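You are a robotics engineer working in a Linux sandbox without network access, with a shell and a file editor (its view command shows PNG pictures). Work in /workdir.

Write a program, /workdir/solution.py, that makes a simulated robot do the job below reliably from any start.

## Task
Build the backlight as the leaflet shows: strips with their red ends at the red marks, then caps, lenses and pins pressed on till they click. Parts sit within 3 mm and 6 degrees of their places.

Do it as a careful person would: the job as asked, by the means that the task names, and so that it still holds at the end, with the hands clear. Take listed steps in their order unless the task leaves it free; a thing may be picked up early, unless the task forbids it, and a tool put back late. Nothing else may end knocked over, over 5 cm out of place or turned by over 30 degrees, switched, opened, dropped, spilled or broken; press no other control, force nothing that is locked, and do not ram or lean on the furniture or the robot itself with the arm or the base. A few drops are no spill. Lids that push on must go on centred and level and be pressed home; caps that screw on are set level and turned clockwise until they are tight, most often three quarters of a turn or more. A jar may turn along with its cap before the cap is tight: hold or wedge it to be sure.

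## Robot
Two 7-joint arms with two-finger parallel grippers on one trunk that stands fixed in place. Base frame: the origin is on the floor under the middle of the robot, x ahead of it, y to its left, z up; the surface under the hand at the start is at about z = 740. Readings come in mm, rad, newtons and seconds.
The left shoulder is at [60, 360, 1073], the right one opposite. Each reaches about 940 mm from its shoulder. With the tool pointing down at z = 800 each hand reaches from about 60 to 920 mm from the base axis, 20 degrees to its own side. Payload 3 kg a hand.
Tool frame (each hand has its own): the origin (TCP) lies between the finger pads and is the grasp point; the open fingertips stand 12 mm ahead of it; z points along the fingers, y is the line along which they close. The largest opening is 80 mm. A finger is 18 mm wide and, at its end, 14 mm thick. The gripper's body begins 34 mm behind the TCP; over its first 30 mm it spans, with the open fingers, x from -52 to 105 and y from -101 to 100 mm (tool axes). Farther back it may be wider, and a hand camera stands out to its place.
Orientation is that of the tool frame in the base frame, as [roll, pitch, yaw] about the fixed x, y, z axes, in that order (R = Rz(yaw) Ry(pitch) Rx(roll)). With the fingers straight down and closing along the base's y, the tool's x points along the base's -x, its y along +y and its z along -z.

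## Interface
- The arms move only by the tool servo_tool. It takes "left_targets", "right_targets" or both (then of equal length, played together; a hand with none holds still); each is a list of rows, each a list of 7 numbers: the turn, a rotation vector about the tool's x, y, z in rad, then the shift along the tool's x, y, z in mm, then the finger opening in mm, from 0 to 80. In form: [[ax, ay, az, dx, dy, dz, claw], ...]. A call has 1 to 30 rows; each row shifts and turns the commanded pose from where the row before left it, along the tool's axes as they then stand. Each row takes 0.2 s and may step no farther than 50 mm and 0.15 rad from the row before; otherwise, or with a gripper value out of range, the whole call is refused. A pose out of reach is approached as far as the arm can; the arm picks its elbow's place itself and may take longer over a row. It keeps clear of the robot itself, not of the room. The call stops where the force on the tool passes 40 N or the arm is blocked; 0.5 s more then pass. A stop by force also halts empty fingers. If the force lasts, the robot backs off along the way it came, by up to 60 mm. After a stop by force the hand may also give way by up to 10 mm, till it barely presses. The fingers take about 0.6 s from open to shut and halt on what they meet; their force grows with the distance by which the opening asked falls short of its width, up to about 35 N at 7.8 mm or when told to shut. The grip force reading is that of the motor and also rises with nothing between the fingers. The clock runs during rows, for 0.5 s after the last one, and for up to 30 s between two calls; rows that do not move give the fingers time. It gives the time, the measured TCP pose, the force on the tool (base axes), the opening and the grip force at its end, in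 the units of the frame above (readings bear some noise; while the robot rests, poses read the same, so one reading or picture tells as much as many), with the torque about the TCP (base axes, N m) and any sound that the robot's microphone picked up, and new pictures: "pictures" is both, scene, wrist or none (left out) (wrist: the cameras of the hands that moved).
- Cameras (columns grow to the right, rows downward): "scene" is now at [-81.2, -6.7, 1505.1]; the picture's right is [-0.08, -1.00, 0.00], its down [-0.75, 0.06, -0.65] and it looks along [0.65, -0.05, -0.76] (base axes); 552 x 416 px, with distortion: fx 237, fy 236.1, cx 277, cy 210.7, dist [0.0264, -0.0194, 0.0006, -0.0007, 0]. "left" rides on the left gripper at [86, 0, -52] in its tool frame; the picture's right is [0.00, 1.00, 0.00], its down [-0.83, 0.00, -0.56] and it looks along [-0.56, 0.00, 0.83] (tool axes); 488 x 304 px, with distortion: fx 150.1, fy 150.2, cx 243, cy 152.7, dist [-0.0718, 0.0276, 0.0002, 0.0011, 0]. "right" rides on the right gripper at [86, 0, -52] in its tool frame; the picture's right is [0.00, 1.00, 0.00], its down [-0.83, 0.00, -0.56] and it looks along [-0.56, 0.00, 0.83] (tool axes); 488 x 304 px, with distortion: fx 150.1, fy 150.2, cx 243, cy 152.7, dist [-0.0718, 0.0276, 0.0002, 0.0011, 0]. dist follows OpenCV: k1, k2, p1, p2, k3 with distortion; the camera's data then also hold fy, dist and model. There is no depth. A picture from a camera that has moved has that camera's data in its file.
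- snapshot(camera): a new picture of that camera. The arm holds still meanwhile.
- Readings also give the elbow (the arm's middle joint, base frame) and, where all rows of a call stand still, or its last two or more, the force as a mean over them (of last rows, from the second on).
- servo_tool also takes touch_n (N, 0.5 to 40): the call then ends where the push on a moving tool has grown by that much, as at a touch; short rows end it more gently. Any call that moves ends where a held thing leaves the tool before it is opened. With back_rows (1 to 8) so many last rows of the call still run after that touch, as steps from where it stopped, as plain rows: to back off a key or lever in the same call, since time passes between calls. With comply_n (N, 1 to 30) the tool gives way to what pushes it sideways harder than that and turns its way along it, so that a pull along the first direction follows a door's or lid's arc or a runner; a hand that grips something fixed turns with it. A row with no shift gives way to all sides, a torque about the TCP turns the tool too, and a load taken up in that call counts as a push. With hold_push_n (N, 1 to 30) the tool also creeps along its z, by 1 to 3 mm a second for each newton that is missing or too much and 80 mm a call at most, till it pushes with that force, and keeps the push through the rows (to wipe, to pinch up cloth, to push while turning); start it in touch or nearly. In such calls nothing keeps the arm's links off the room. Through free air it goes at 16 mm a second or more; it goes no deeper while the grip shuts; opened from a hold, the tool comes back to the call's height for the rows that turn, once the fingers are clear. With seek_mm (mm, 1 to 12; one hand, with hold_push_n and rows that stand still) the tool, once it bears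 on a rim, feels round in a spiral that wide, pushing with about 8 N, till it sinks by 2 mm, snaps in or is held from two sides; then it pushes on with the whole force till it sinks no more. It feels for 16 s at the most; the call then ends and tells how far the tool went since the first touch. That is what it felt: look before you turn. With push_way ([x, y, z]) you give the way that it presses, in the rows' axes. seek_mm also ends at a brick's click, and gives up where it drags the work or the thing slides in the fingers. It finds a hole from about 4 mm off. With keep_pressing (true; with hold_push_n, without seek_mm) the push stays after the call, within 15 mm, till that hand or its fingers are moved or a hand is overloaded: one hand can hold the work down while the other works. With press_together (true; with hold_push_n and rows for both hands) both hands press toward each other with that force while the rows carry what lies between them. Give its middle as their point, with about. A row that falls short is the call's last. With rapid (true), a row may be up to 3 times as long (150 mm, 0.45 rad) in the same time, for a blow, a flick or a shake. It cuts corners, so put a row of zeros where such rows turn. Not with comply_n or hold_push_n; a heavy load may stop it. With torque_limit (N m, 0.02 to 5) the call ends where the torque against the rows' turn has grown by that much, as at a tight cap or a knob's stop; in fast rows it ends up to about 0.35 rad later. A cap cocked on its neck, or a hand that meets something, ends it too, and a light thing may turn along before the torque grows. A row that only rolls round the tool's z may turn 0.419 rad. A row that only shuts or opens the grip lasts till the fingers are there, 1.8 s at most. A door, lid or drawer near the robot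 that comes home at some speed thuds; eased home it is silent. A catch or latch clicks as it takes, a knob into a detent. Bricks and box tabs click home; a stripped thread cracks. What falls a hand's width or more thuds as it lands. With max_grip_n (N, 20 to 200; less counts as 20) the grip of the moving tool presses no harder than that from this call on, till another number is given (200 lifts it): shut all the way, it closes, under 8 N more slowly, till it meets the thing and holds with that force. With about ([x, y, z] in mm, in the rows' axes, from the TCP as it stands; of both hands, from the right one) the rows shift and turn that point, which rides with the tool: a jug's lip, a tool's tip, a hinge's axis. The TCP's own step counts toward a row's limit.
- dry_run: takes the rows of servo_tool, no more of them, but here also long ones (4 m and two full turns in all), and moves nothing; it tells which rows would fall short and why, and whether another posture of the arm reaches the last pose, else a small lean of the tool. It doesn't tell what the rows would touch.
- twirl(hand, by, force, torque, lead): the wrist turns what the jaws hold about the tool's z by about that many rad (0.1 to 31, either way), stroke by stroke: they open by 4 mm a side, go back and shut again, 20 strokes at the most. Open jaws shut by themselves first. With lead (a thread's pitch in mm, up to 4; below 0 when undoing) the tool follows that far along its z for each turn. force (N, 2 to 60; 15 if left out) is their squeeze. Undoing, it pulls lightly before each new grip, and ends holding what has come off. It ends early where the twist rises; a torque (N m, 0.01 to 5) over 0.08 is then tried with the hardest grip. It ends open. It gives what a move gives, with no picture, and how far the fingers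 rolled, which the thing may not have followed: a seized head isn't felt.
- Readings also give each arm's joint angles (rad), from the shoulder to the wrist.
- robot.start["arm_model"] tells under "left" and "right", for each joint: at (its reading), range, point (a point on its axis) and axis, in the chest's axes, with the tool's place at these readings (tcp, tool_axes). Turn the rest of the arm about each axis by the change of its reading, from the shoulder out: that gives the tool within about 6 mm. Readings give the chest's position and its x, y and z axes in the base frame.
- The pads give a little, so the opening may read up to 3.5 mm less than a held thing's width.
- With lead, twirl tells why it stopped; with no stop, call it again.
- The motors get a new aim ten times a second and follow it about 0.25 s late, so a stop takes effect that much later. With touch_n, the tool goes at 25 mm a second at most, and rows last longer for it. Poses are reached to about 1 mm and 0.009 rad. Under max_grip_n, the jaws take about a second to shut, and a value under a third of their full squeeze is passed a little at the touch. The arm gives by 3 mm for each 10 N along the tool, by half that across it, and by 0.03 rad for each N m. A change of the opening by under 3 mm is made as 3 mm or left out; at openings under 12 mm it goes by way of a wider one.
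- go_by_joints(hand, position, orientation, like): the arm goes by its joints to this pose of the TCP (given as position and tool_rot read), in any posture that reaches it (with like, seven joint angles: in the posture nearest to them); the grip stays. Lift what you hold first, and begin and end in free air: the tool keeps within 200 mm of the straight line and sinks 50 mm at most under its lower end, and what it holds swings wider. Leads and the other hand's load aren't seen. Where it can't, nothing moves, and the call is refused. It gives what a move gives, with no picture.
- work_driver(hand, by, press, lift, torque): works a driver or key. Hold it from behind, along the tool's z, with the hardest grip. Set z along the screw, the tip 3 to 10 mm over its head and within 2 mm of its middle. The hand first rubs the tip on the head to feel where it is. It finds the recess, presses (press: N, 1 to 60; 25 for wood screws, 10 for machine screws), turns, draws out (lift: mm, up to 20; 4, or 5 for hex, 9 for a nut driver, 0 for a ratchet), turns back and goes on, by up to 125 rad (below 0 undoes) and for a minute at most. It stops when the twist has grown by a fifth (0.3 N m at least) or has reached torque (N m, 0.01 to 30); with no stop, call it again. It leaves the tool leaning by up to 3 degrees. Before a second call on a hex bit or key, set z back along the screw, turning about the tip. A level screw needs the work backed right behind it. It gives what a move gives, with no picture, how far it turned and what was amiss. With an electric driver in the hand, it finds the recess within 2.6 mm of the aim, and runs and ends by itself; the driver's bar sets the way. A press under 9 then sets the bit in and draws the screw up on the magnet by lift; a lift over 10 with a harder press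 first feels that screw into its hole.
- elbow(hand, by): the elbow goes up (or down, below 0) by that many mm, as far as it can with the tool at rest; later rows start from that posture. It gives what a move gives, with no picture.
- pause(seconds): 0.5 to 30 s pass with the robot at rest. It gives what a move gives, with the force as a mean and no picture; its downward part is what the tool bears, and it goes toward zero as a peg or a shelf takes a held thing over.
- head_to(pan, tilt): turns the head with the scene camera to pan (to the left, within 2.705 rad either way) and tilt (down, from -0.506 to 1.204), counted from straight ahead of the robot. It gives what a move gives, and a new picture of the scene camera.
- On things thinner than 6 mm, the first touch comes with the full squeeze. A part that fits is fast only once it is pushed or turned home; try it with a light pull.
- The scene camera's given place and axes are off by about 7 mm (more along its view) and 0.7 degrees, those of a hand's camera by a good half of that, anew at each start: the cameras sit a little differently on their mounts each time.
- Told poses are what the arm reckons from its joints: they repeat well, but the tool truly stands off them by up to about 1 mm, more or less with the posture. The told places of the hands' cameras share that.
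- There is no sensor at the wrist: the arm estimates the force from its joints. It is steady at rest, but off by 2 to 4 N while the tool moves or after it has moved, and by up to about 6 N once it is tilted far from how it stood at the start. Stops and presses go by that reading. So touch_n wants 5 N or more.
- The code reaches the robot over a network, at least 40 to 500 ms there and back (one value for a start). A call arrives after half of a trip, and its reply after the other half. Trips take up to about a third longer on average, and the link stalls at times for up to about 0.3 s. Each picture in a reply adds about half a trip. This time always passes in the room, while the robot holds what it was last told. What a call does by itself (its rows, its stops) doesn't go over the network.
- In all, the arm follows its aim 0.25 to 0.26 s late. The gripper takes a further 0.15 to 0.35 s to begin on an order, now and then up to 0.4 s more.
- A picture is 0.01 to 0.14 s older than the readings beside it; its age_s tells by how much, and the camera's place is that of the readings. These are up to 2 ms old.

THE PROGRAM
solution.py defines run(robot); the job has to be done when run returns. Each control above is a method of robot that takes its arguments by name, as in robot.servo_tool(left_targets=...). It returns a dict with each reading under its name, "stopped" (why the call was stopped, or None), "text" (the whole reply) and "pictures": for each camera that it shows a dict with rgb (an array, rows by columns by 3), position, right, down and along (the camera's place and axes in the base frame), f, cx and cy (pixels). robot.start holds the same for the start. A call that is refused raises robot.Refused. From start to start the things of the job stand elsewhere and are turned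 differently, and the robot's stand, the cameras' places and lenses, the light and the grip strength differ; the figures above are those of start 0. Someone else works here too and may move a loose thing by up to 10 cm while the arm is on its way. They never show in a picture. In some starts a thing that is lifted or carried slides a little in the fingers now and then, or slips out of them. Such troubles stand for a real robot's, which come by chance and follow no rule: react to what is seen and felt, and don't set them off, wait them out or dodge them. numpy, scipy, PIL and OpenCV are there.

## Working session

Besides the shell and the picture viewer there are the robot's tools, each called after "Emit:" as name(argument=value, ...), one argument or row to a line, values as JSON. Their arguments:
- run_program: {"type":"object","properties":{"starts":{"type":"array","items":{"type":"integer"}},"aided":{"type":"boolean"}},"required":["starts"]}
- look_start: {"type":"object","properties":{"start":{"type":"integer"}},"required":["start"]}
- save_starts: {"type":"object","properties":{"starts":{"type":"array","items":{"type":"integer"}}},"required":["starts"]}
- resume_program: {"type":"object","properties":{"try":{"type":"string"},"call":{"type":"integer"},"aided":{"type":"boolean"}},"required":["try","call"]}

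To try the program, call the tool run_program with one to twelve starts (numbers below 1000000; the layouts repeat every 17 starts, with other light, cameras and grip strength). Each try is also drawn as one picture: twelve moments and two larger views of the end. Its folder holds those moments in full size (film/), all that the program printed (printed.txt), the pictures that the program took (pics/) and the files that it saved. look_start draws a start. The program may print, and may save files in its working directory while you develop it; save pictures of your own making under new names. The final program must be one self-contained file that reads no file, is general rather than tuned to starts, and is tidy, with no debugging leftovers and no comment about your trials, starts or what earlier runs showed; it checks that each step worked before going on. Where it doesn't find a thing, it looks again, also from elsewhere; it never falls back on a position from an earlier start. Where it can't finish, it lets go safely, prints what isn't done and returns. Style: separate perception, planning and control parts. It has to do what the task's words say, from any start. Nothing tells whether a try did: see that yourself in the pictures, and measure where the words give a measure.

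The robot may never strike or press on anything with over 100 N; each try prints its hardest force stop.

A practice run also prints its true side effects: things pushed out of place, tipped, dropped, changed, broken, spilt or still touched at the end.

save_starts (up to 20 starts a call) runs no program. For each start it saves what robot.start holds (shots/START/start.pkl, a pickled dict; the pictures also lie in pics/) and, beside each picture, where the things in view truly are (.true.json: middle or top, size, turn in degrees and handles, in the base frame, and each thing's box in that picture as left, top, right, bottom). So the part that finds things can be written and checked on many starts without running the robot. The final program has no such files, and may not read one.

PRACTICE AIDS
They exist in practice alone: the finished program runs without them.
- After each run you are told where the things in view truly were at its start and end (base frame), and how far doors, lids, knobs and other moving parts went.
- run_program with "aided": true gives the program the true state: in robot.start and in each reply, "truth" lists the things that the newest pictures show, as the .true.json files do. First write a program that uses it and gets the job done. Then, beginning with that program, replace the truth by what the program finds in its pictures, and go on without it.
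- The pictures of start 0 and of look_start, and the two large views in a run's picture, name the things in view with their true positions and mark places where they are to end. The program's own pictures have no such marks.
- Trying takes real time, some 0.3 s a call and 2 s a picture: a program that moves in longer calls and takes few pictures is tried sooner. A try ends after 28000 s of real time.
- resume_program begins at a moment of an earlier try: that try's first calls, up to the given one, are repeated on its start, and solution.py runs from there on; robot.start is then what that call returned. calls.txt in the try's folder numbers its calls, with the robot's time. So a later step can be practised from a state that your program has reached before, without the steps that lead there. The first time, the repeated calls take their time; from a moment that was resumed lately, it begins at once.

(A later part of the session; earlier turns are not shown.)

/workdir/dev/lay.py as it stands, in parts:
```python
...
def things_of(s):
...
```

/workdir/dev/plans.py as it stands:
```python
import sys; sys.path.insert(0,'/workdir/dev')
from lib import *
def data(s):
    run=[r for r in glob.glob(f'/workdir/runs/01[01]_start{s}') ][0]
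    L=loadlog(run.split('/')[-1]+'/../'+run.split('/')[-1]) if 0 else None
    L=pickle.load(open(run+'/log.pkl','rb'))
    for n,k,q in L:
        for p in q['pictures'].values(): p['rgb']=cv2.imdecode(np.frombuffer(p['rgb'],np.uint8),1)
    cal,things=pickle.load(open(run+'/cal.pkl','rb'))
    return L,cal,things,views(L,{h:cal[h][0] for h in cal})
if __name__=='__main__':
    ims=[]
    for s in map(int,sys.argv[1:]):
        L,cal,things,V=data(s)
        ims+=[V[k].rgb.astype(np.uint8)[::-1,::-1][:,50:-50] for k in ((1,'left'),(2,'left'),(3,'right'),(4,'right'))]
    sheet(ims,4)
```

View /workdir/start0/pics/000_scene.png

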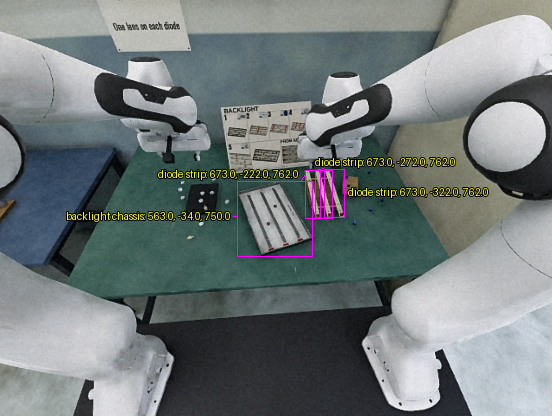

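```bash
cd /workdir && cat dev/x0.py dev/x1.py dev/x2.py dev/x3.py dev/t2.py; ls runs/008_start3 runs/009_start3; head -c 3000 runs/008_start3/printed.txt
```

```text
def looking(target,yaw,lean,dist):
    return Pose.placing(CAMERA+dist*unit(vec(-.56,0,.83)),vec(*target),yaw*DEG,lean*DEG)
def best_look(arm,target,yaw,lean,dist):
    c=[(abs(dy)/30+abs(dl)/8,looking(target,yaw+dy,lean+dl,dist)) for dy in range(-60,61,15) for dl in range(0,41,5)]
    return min(c,key=lambda q:q[0]+arm.reach.strain(q[1]))[1]
def quick_cal(arm,chassis):
    c=chassis.origin; phi=arm.reach.outward(c)/DEG
    V=[arm.look(best_look(arm,c,phi,-15,260))]
    for yaw,lean,d,off in ((phi+60,-25,170,-60),(phi,-5,170,-80),(phi-60,-25,170,-60),(phi,-30,170,40)):
        V.append(arm.look(best_look(arm,chassis((off,0,0)),yaw,lean,d)))
    ch=calibrate(V,chassis)
    print(arm.side,'chassis',ch.origin,ch.yaw/DEG,'mount',arm.optics.mount.origin,Rotation.from_matrix(arm.optics.mount.axes).as_rotvec()*100,arm.optics.gain)
    return ch
def strip_outline(eye):
    x,y=STRIP_HALF
    p=[Outline.line((-s*130,-s*y,0),(s*130,-s*y,0),BRIGHT,8) for s in (1,-1)]
    p+=[Outline.circle((h,0,0),HOLE_RADIUS,DARK,10) for h in STRIP_HOLES]
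    p+=[Outline.circle((d,0,DIODE_HEIGHT),DIODE_RADIUS,YELLOW,10) for d in DIODES]
    return Outline.join(p)
def fit_at(views,of,frame,spread=(3,3,.01,.02),reaches=(6,4,2,2)):
    f=fit_outline(views,of,slid(frame),spread,reaches); r=slid(frame)(f.values)
    print('   fit',r.origin,round(r.yaw/DEG,2),round(f.support,2),f.count); return r
cap_outline=lambda eye: Outline.silhouette([np.vstack([ring(6,0),ring(6,11)])],eye,BLUE)
lens_outline=lambda eye: Outline.join([Outline.circle((0,0,7),9,PALE,24),Outline.circle((0,0,8),2.4,-PALE,10)])
def show(rec,names):
    for t in rec.truth['things'] if isinstance(rec.truth,dict) else rec.truth:
        if any(n in t['name'] for n in names): print('   T',t['name'],t['centre'],t['yaw'],t['tilt'],t['foot_top_z'])
PIN=[np.vstack([ring(1.5,-6.5,16),ring(2.5,-5.3,16),ring(2.5,0,16)]),np.vstack([ring(6.5,0),ring(6.5,8)]),np.vstack([ring(3.5,8,16),ring(1,20.7,16)])]
pin_outline=lambda e:Outline.silhouette(PIN,e,PALE,1.0)
LIE=Frame((0,0,0),rotation(0,np.pi/2,0))@Frame((0,0,-4))
def fit_lying(views,f0,zs=.01):
    fit=fit_outline(views,pin_outline,lambda x,v:slid(f0)(x)@LIE,(3,3,zs,.1),(6,4,2,2)); f=slid(f0)(fit.values); print('   pin',f.origin,round(f.yaw/DEG,1),round(fit.support,2)); return f
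def resumed(rec,run='008_start3'):
    L,R=Arm(rec,'left'),Arm(rec,'right')
    L.optics,R.optics,cl,cr=_pickle.load(open(f'/workdir/runs/{run}/cal.pkl','rb'))
    for a in (L,R):
        if a.opening<79: a.claw=round(a.opening)
    return L,R,cl,cr
def experiment(rec):
    L,R=Arm(rec,'left'),Arm(rec,'right')
    ch0=Frame.level((607,89,740),-87.5*DEG)
    cl=quick_cal(L,ch0); L.move(Pose(vec(450,480,950),0))
    cr=quick_cal(R,ch0)
    _pickle.dump((L.optics,R.optics,cl,cr),open('cal.pkl','wb'))
    V=[R.look(best_look(R,(x,-122,760),0,-20,170),claw=34) for x in (600,730)]
    st=fit_at(V,strip_outline,Frame.level((673,-122,760),0),(3,3,1,.02))
    g=Pose(st((0,0,7)),st.yaw)
    v=R.look(g.raised(30)); fit_at([v],strip_outline,st)
    R.move(g,pace=15,rest=1)
    R.move(claw=0,rest=4)
    v=R.look(); fit_at([v],strip_outline,st)
    v=R.look(g.raised(40),pace=20); s2=fit_at([v],strip_outline,Frame.level(st((0,0,40)),st.yaw),(3,3,1,.02))
    inhand=R.tool.inverse()@s2; print('inhand',inhand.origin,inhand.axes)
    seat=cr@Frame((0,0,RIB_HEIGHT+2))
    t=seat@inhand.inverse(); p=Pose(t.origin,wrap(bearing(t.axes[:,1])-np.pi/2))
    v=R.look(p.raised(40+10),p.raised(25)); 
    s3=fit_at([v],strip_outline,R.tool@inhand,(3,3,.3,.02)); c3=fit_at([v],lambda e:chassis_outline(e,(-60,60)),cr,(2,2,.01,.01),(3,2,2))
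    print('strip in chassis',(c3.inverse()@s3).origin,(c3.inverse()@s3).yaw/DEG)
    R.move(p.raised(-1),pace=5,touch_n=6)
    v=R.look(); show(rec,['strip','chassis'])
    R.move(claw=30,rest=3)
    v=R.look(R.pose.raised(50)); show(rec,['strip','chassis'])
    fit_at([v],strip_outline,seat,(3,3,1,.02))
    # cap
    R.move(R.pose.raised(50))
    v1=R.look(looking((612,-320,757),0,-30,120),claw=30); cap=fit_at([v1],cap_outline,Frame.level((612,-320,752),0))
    g=Pose(cap((0,0,3+12)),0)
    v2=R.look(g.raised(22)); cap=fit_at([v1,v2],cap_outline,cap,(3,3,1,.001))
    g=Pose(cap((0,0,3+12)),0)
    R.move(g,pace=15,rest=1); R.move(claw=0,rest=4); v=R.look(); fit_at([v],cap_outline,cap)
    inh=R.tool.inverse()(cap.origin); print('inhand',inh)
    tgt=seat((135,0,0)); p=Pose.placing(inh*[1,0,1],tgt,0)
    v=R.look(g.raised(60),p.raised(60),p.raised(20))
    R.move(p.raised(-1),pace=5,touch_n=6); print('cap foot',R.tool(inh)-tgt)
    R.look(); show(rec,['cap'])
    for f in (10,20,30):
        R.move(rest=5,hold_push_n=f); print('cap foot',R.tool(inh)-tgt)
    R.look(); show(rec,['cap'])
    R.move(claw=22,rest=3); R.look(R.pose.raised(40)); show(rec,['cap','strip','chassis'])
    R.move(R.pose.raised(80),Pose(vec(450,-480,950),0))
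    # lens
    seat=cl@Frame((0,0,RIB_HEIGHT+2))
    v1=L.look(looking((522,376,744),0,-30,120),claw=34); lens=fit_at([v1],lens_outline,Frame.level((522,376,740),0))
    g=Pose(lens((0,0,1.5+12)),0)
    v2=L.look(g.raised(22)); lens=fit_at([v1,v2],lens_outline,lens,(3,3,1,.001))
    g=Pose(vec(*lens.origin[:2],753.5),0)
    L.move(g,pace=15,rest=1); L.move(claw=0,rest=4); v=L.look(); fit_at([v],lens_outline,lens)
    inh=L.tool.inverse()(vec(*lens.origin[:2],740)); print('inhand',inh)
    tgt=seat((-80,0,0)); p=Pose.placing(inh*[1,0,1],tgt,0)
    v=L.look(g.raised(60),p.raised(60),p.raised(20))
    L.move(p.raised(-1),pace=5,touch_n=6); print('lens foot',L.tool(inh)-tgt)
    L.look(); show(rec,['lens'])
    for f in (10,20,30):
        L.move(rest=5,hold_push_n=f); print('lens foot',L.tool(inh)-tgt)
    L.move(claw=28,rest=3); L.look(L.pose.raised(40)); show(rec,['lens','strip','chassis'])
def experiment(rec):
    L,R,cl,cr=resumed(rec)
    R.move(Pose(vec(600,-520,830),0),claw=14)
    for lean in (0,-20,-45,-52,-60,20,35,42):
        a=lean*DEG; exp=740+9*abs(np.sin(a))+12*np.cos(a)
        R.move(Pose(vec(600,-520,790),0,a),Pose(vec(600,-520,exp+14+(abs(lean)>50)*6),0,a),rest=1)
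        R.move(Pose(vec(600,-520,exp-6),0,a),pace=2,touch_n=6)
        print('LEAN',lean,round(R.pose.lean/DEG,1),'tcp above',R.tool.origin[2]-740,'box model',exp-740,R.reading['right_moment'])
        R.move(R.pose.raised(25))
    L.move(L.pose.raised(60))
    for k,(c,yaw,option) in enumerate((((458,218),11,1),((460.5,337.3),155,2))):
        v1=L.look(looking((*c,746),0,-30,120),claw=24)
        f=fit_lying([v1],Frame.level((*c,746.5),yaw*DEG))
        if option==1: gy,lean,put,gp,pyaw=f.yaw,-45*DEG,41*DEG,vec(-1.4,0,12),0
        else: gy,lean,put,gp,pyaw=wrap(f.yaw+np.pi),36*DEG,-52*DEG,vec(0,0,12),-170*DEG
        g=Pose.placing(gp,f.origin,gy,lean)
        v2=L.look(g.raised(25)); f=fit_lying([v1,v2],f,1)
        g=Pose.placing(gp,vec(*f.origin[:2],746.5),gy,lean)
        L.move(g,pace=10,rest=1); L.move(claw=0,rest=2)
        pin=L.tool.inverse()@Frame.level((*f.origin[:2],746.5),f.yaw)@LIE; print('inhand',pin.origin,pin.axis)
        L.look(g.raised(30)); show(rec,['pin'])
        hole=vec(609,345+50*k,752)
        tip=pin((0,0,-6.5))*[1,0,1]
        p=Pose.placing(tip,hole,pyaw,put)
        v=L.look(g.raised(80),p.raised(60),p.raised(14)); show(rec,['pin'])
        h=fit_at([v],lambda e:Outline.circle((0,0,0),3,DARK),Frame(hole),(2,2,.01,.001),(4,3,2))
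        err=L.tool(tip)-p.raised(14).frame(tip); print('err',err)
        p=Pose.placing(tip,(h.origin if np.linalg.norm(h.origin-hole)<2 else hole)-err,pyaw,put)
        L.move(p.raised(-8),pace=3,touch_n=6); print('tip',L.tool(tip)-hole)
        L.look(); show(rec,['pin'])
        L.move(claw=22,rest=1); L.look(L.pose.moved(-30*L.tool.axis)); show(rec,['pin','holder'])
        L.move(L.pose.raised(50))
def experiment(rec):
    rec.verbose=False
    A={h:Arm(rec,h) for h in ('left','right')}; things={}
    def note():
        for t in rec.truth: things[(t['name'],tuple(t['centre']))]=t
    note()
    def above(x,y,hgt,yaw,lean): return Pose.placing(CAMERA,vec(x,y,740+hgt),yaw*DEG,lean*DEG)
    park=lambda a: Pose(vec(420,470*a.reach.mirror,960),0)
    V={h:[] for h in A}
    for h,a in A.items():
        m=a.reach.mirror
        V[h]+=[a.look(above(660,400*m,280,0,-18)),a.look(above(420,400*m,280,0,-18))]; note()
    ch=find_chassis(V['left']+V['right'],740)
    rel=Relief(740.)
    for t in things.values():
        f=Frame.level((*t['centre'][:2],0),t['yaw']*DEG); sx,sy=vec(*t['size'][:2])/2
        if t['name']=='leaflet':
            for k in range(20): rel.add_box(f,(-sx,sx),(-sy+k*7,sy),740+(k+1)*13.3)
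        else: rel.add_box(f,(-sx,sx),(-sy,sy),t['foot_top_z'][1])
    if ch is None:
        t=[t for t in things.values() if 'chassis' in t['name']][0]; ch=Frame.level((*t['centre'][:2],740),t['yaw']*DEG); print('no chassis')
    def best(arm,target,yaw,lean,dist):
        c=sorted([(abs(dy)/30+abs(dl)/8,dy,dl) for dy in range(-90,91,15) for dl in range(0,56,5)]); bp=(np.inf,None)
        for cost,dy,dl in c:
            if cost>bp[0]: break
            p=looking(target,yaw+dy,lean+dl,dist); cost+=arm.reach.strain(p)
            if cost<bp[0]: cost+=rel.crowding(p.raised(-10),30)
            if cost<bp[0]: bp=(cost,p)
        return bp[1]
    cal={}
    for h,a in A.items():
        c=ch.origin; phi=a.reach.outward(c)/DEG; m=a.reach.mirror
        ps=[best(a,c,phi,-20,270)]+[best(a,ch((off,0,0)),phi+dy*m,lean,d) for dy,lean,d,off in ((40,-25,170,-70),(0,0,150,-70),(-80,-25,170,-60),(-20,-25,170,40))]
        for p in ps:
            if p: V[h].append(a.look(p)); note()
        r=calibrate(V[h],ch); cal[h]=(a.optics,r)
        print(h,r and (r.origin,r.yaw/DEG),a.optics.mount.origin,Rotation.from_matrix(a.optics.mount.axes).as_rotvec()*100,a.optics.gain)
        kinds=('lens','pin') if h=='left' else ('cap',)
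        T=[t for t in things.values() if t['name'].split()[-1] in kinds]
        pick=[t for t in T if t['tilt']>5 or 'pin' in t['name']]+sorted([t for t in T if t['tilt']<=5 and 'pin' not in t['name']],key=lambda t:-t['centre'][0])[:1]
        for t in sorted(pick,key=lambda t:-t['centre'][0]):
            p=best(a,vec(*t['centre']),a.reach.outward(vec(*t['centre']))/DEG,-30,140)
            if p is None: print('no look',t); continue
            a.look(a.pose.raised(max(0,820-a.pose.position[2])),p.raised(20),p,claw=26); note()
        a.move(a.pose.raised(40),park(a),claw=80)
    _pickle.dump((cal,list(things.values())),open('cal.pkl','wb'))
    print({n:sum(t['name']==n for t in things.values()) for n in {t['name'] for t in things.values()}})
import sys; sys.path.insert(0,'/workdir/dev')
from plans import *
from lay import things_of
from close import STARTS
import pickle,os
NAMES={'chassis':'backlight chassis','holder':'lens holder','board':'cap board','rack':'strip rest','leaflet':'leaflet'}
def prepared(s):
    L,cal,things,V=data(s); f=f'/tmp/prep{s}.pkl'
    O={h:Optics() for h in cal}; V=views(L,O)
    sv={'left':[V[1,'left'],V[2,'left']],'right':[V[3,'right'],V[4,'right']]}
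    cv={h:[v for k,v in V.items() if k[1]==h and k[0]>4][:5] for h in O}
    return O,V,sv,cv
if __name__=='__main__':
  for s in map(int,sys.argv[1:]) if sys.argv[1:] else STARTS:
    O,V,sv,cv=prepared(s); T=things_of(s); t0=time.time()
    for h in O: balance_colours(sv[h],740)
    g0={h:O[h].gain.copy() for h in O}
    S=sv['left']+sv['right']+[cv['left'][0]]
    ch=find_chassis(S,740)
    if ch is None: print(s,'NO CHASSIS'); continue
    tc=[t for t in T if 'chassis' in t['name']][0]; out=[]
    for h in O:
        r=calibrate(sv[h]+cv[h],ch); out.append(r and (r.origin-[*tc['centre'][:2],740]).round(1)); out.append((O[h].gain/g0[h]).round(2))
    pickle.dump(O,open(f'/tmp/opt{s}.pkl','wb'))
    t1=time.time(); F=find_furniture(S,740); t2=time.time()
    print(s,*out,round(t1-t0,1),round(t2-t1,1))
    o=[]
    for n,full in NAMES.items():
        t=[t for t in T if t['name']==full]
        if n not in F: o.append(f'{n} MISSING'); continue
        if not t: o.append(f'{n} ?{F[n].origin[:2].round()}'); continue
        t=t[0]; f=F[n]; c=f((96.5,0,0)) if n=='leaflet' else f.origin
        o.append(f"{n} {(c-t['centre'])[:2].round()} {((f.yaw/DEG-t['yaw']+45)%90-45):.0f}")
    print('    ',*o)
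    hid=lambda v,p: 'leaflet' in F and F['leaflet'].inverse()(p)[0]>0 and abs(F['leaflet'].inverse()(p)[1])<300
    st=find_strips(S,740); o=[]
    for f in st:
        t=min([t for t in T if 'strip' in t['name'].split()[-1]],key=lambda t:apart(t['centre'],f.origin))
        o.append(f"{(f.origin-[*t['centre'][:2],760]).round(1)} {wrap(f.yaw-t['yaw']*DEG)/DEG:.1f} t{np.arccos(f.axis[2])/DEG:.1f}")
    print('    strips',len(st),*o,round(time.time()-t2,1))
runs/008_start3:
cal.pkl
calls.txt
film
film.png
log.pkl
pics
printed.txt
solution.py

runs/009_start3:
calls.txt
film
film.png
log.pkl
pics
printed.txt
solution.py
  [1] 2.6  L10 [593.3, 95.6, 913.5] F[0.5, 0.0, -0.8] op80.0/0.1 {'pictures': 'wrist'}  
  [2] 5.5  L11 [628.7, 165.5, 824.2] F[-0.3, 1.2, 1.7] op80.0/0.1 {'pictures': 'wrist'}  
  [3] 8.4  L11 [602.0, 169.8, 830.0] F[1.7, -1.2, 0.0] op80.0/0.1 {'pictures': 'wrist'}  
  [4] 11.3  L11 [605.5, 120.3, 824.8] F[-0.5, 0.4, 2.3] op80.0/0.0 {'pictures': 'wrist'}  
  [5] 14.1  L11 [640.6, 33.0, 821.7] F[1.9, 1.2, 1.5] op80.0/0.1 {'pictures': 'wrist'}  
left chassis [606.81  88.83 740.49] -87.45943154917622 mount [ 2.27  0.46 -4.31] [-0.15 -1.01  0.26] [1.04 0.99 0.98]
  [6] 17.4  L11 [449.7, 481.3, 950.8] F[1.9, 0.7, 1.0] op80.0/0.1   
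  [7] 19.8  R9 [595.7, 79.0, 912.4] F[1.7, -1.1, 0.7] op80.0/0.1 {'pictures': 'wrist'}  
  [8] 23.2  R14 [585.4, 171.6, 824.4] F[1.5, -0.9, -0.3] op80.0/0.1 {'pictures': 'wrist'}  
  [9] 26.9  R15 [602.1, 167.7, 829.3] F[2.2, 0.6, 1.2] op80.0/0.2 {'pictures': 'wrist'}  
  [10] 30.2  R13 [627.9, 131.7, 824.4] F[-0.4, 1.8, 0.8] op80.0/0.0 {'pictures': 'wrist'}  
  [11] 33.4  R13 [625.5, 62.3, 826.7] F[0.8, 2.5, -1.0] op80.0/0.0 {'pictures': 'wrist'}  
right chassis [607.4   88.98 739.72] -87.43187641011552 mount [-0.53  0.89  4.94] [-0.16 -0.09  1.02] [1.   0.99 1.01]
  [12] 35.9  R8 [621.5, -121.8, 846.7] F[0.4, 0.3, -0.6] op33.5/0.1 {'pictures': 'wrist'}  
  [13] 37.7  R6 [744.2, -121.9, 848.5] F[0.0, 0.2, 0.5] op33.5/0.0 {'pictures': 'wrist'}  
   fit [ 673.1  -122.13  759.78] -0.07 1.0 182
  [14] 39.5  R5 [673.0, -122.4, 796.8] F[1.2, -0.8, 0.6] op33.5/0.0 {'pictures': 'wrist'}  
   fit [ 672.68 -121.88  759.78] -0.16 0.98 96
  [15] 40.8  R3 [672.8, -122.1, 767.0] F[0.4, 0.7, -0.1] op33.5/0.0   
  [16] 42.6  R4 [672.8, -122.1, 767.0] F[0.6, 0.7, 0.0] op18.7/47.2   
  [17] 43.8  R3 [672.7, -122.1, 767.0] F[0.5, 0.6, 0.1] op18.7/46.6 {'pictures': 'wrist'}  
   fit [ 673.25 -122.14  759.78] -0.14 0.93 67
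  [18] 45.4  R5 [672.9, -122.2, 807.1] F[1.5, 0.2, -1.3] op18.7/46.8 {'pictures': 'wrist'}  
   fit [ 673.28 -122.25  800.57] -0.16 0.91 64
inhand [-0.37 -0.03  6.53] [[-1. -0. -0.]
 [-0.  1. -0.]
 [ 0. -0. -1.]]
  [19] 49.1  R15 [606.9, 89.3, 782.5] F[0.9, 0.1, 0.3] op18.7/46.7 {'pictures': 'wrist'}  
   fit [607.06  89.08 775.63] -86.95 0.89 64
   fit [607.37  89.03 739.72] -87.6 0.76 51
strip in chassis [-0.06 -0.3  35.9 ] 0.6531020351173936
  [20] 51.3  R6 [607.2, 89.3, 759.7] F[-0.3, 0.5, 2.7] op18.7/47.0 {'touch_n': 6} stopped in row 6 (right hand): the force on the tool changed by as much as was asked; the commanded pose now lies on the row's line, as far along as the tool got stopped in row 6 (right hand): the force on the tool changed by as much as was asked; the commanded pose now lies on the row's line, as far along as the tool got
  [21] 52.5  R3 [607.2, 89.3, 759.7] F[-0.5, 0.7, 2.5] op18.7/47.6 {'pictures': 'wrist'}  
   T backlight chassis [607.0, 89.0, 750.0] -87.0 0 [740.0, 761.0]
   T diode strip [607.0, 89.0, 756.0] -87.0 0 [751.0, 760.0]
   T diode strip [673.0, -172.0, 762.0] 0.0 0 [758.0, 767.0]
   T d
```

```bash
cd /workdir && python3 dev/lay.py 2>&1 | tail -3; python3 - <<'E'
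import sys; sys.path.insert(0,'/workdir/dev')
from lay import *
for t in things_of(4): print(t)
E
```

```text
{'name': 'backlight chassis', 'centre': [641.0, -55.0, 750.0], 'size': [344.0, 208.0, 21.0], 'yaw': -96.0, 'tilt': 0, 'foot_top_z': [740.0, 761.0]}
{'name': 'diode strip', 'centre': [759.0, -277.0, 762.0], 'size': [300.0, 20.0, 9.0], 'yaw': -3.0, 'tilt': 0, 'foot_top_z': [758.0, 767.0]}
{'name': 'diode strip', 'centre': [756.0, -326.0, 762.0], 'size': [300.0, 20.0, 9.0], 'yaw': -3.0, 'tilt': 0, 'foot_top_z': [758.0, 767.0]}
{'name': 'diode strip', 'centre': [754.0, -376.0, 762.0], 'size': [300.0, 20.0, 9.0], 'yaw': -3.0, 'tilt': 0, 'foot_top_z': [758.0, 767.0]}
{'name': 'retaining cap', 'centre': [710.0, -454.0, 757.0], 'size': [12.0, 12.0, 11.0], 'yaw': -90.0, 'tilt': 0, 'foot_top_z': [752.0, 763.0]}
{'name': 'retaining cap', 'centre': [808.0, -478.0, 745.0], 'size': [12.0, 12.0, 11.0], 'yaw': -37.0, 'tilt': 0, 'foot_top_z': [740.0, 751.0]}
{'name': 'retaining cap', 'centre': [648.0, -458.0, 757.0], 'size': [12.0, 12.0, 11.0], 'yaw': -77.0, 'tilt': 0, 'foot_top_z': [752.0, 763.0]}
{'name': 'diode lens', 'centre': [803.0, 15.0, 744.0], 'size': [18.0, 18.0, 8.0], 'yaw': -84.0, 'tilt': 0, 'foot_top_z': [740.0, 748.0]}
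{'name': 'diode lens', 'centre': [731.0, 262.0, 756.0], 'size': [18.0, 18.0, 8.0], 'yaw': 22.0, 'tilt': 0, 'foot_top_z': [752.0, 760.0]}
{'name': 'diode lens', 'centre': [751.0, 220.0, 756.0], 'size': [18.0, 18.0, 8.0], 'yaw': -90.0, 'tilt': 0, 'foot_top_z': [752.0, 760.0]}
{'name': 'diode lens', 'centre': [751.0, 178.0, 756.0], 'size': [18.0, 18.0, 8.0], 'yaw': -90.0, 'tilt': 0, 'foot_top_z': [752.0, 760.0]}
{'name': 'diode lens', 'centre': [655.0, 342.0, 744.0], 'size': [18.0, 18.0, 8.0], 'yaw': 80.0, 'tilt': 0, 'foot_top_z': [740.0, 748.0]}
{'name': 'diode lens', 'centre': [705.0, 220.0, 756.0], 'size': [18.0, 18.0, 8.0], 'yaw': -90.0, 'tilt': 0, 'foot_top_z': [752.0, 760.0]}
{'name': 'diode lens', 'centre': [688.0, 181.0, 756.0], 'size': [18.0, 18.0, 8.0], 'yaw': 127.0, 'tilt': 0, 'foot_top_z': [752.0, 760.0]}
{'name': 'support pin', 'centre': [507.0, 190.0, 746.0], 'size': [13.0, 13.0, 28.0], 'yaw': 108.0, 'tilt': 90, 'foot_top_z': [738.0, 754.0]}
{'name': 'support pin', 'centre': [485.0, 110.0, 746.0], 'size': [13.0, 13.0, 28.0], 'yaw': -25.0, 'tilt': 90, 'foot_top_z': [740.0, 753.0]}
{'name': 'lens holder', 'centre': [728.0, 220.0, 746.0], 'size': [125.0, 180.0, 12.0], 'yaw': -90.0, 'tilt': 0, 'foot_top_z': [740.0, 752.0]}
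{'name': 'retaining cap', 'centre': [814.0, -434.0, 746.0], 'size': [12.0, 12.0, 11.0], 'yaw': 35.0, 'tilt': 85, 'foot_top_z': [739.0, 752.0]}
{'name': 'retaining cap', 'centre': [598.0, -505.0, 745.0], 'size': [12.0, 12.0, 11.0], 'yaw': -82.0, 'tilt': 0, 'foot_top_z': [740.0, 751.0]}
{'name': 'diode lens', 'centre': [845.0, 276.0, 744.0], 'size': [18.0, 18.0, 8.0], 'yaw': -173.0, 'tilt': 0, 'foot_top_z': [740.0, 748.0]}
{'name': 'diode lens', 'centre': [849.0, 229.0, 744.0], 'size': [18.0, 18.0, 8.0], 'yaw': 32.0, 'tilt': 0, 'foot_top_z': [740.0, 748.0]}
{'name': 'retaining cap', 'centre': [869.0, -474.0, 745.0], 'size': [12.0, 12.0, 11.0], 'yaw': 84.0, 'tilt': 0, 'foot_top_z': [740.0, 751.0]}
{'name': 'strip rest', 'centre': [756.0, -326.0, 749.0], 'size': [135.0, 200.0, 18.0], 'yaw': -93.0, 'tilt': 0, 'foot_top_z': [740.0, 758.0]}
{'name': 'leaflet', 'centre': [1016.0, -6.0, 873.0], 'size': [420.0, 193.0, 265.0], 'yaw': -86.0, 'tilt': 0, 'foot_top_z': [740.0, 1005.0]}
{'name': 'cap board', 'centre': [710.0, -474.0, 746.0], 'size': [70.0, 130.0, 12.0], 'yaw': -90.0, 'tilt': 0, 'foot_top_z': [740.0, 752.0]}
```

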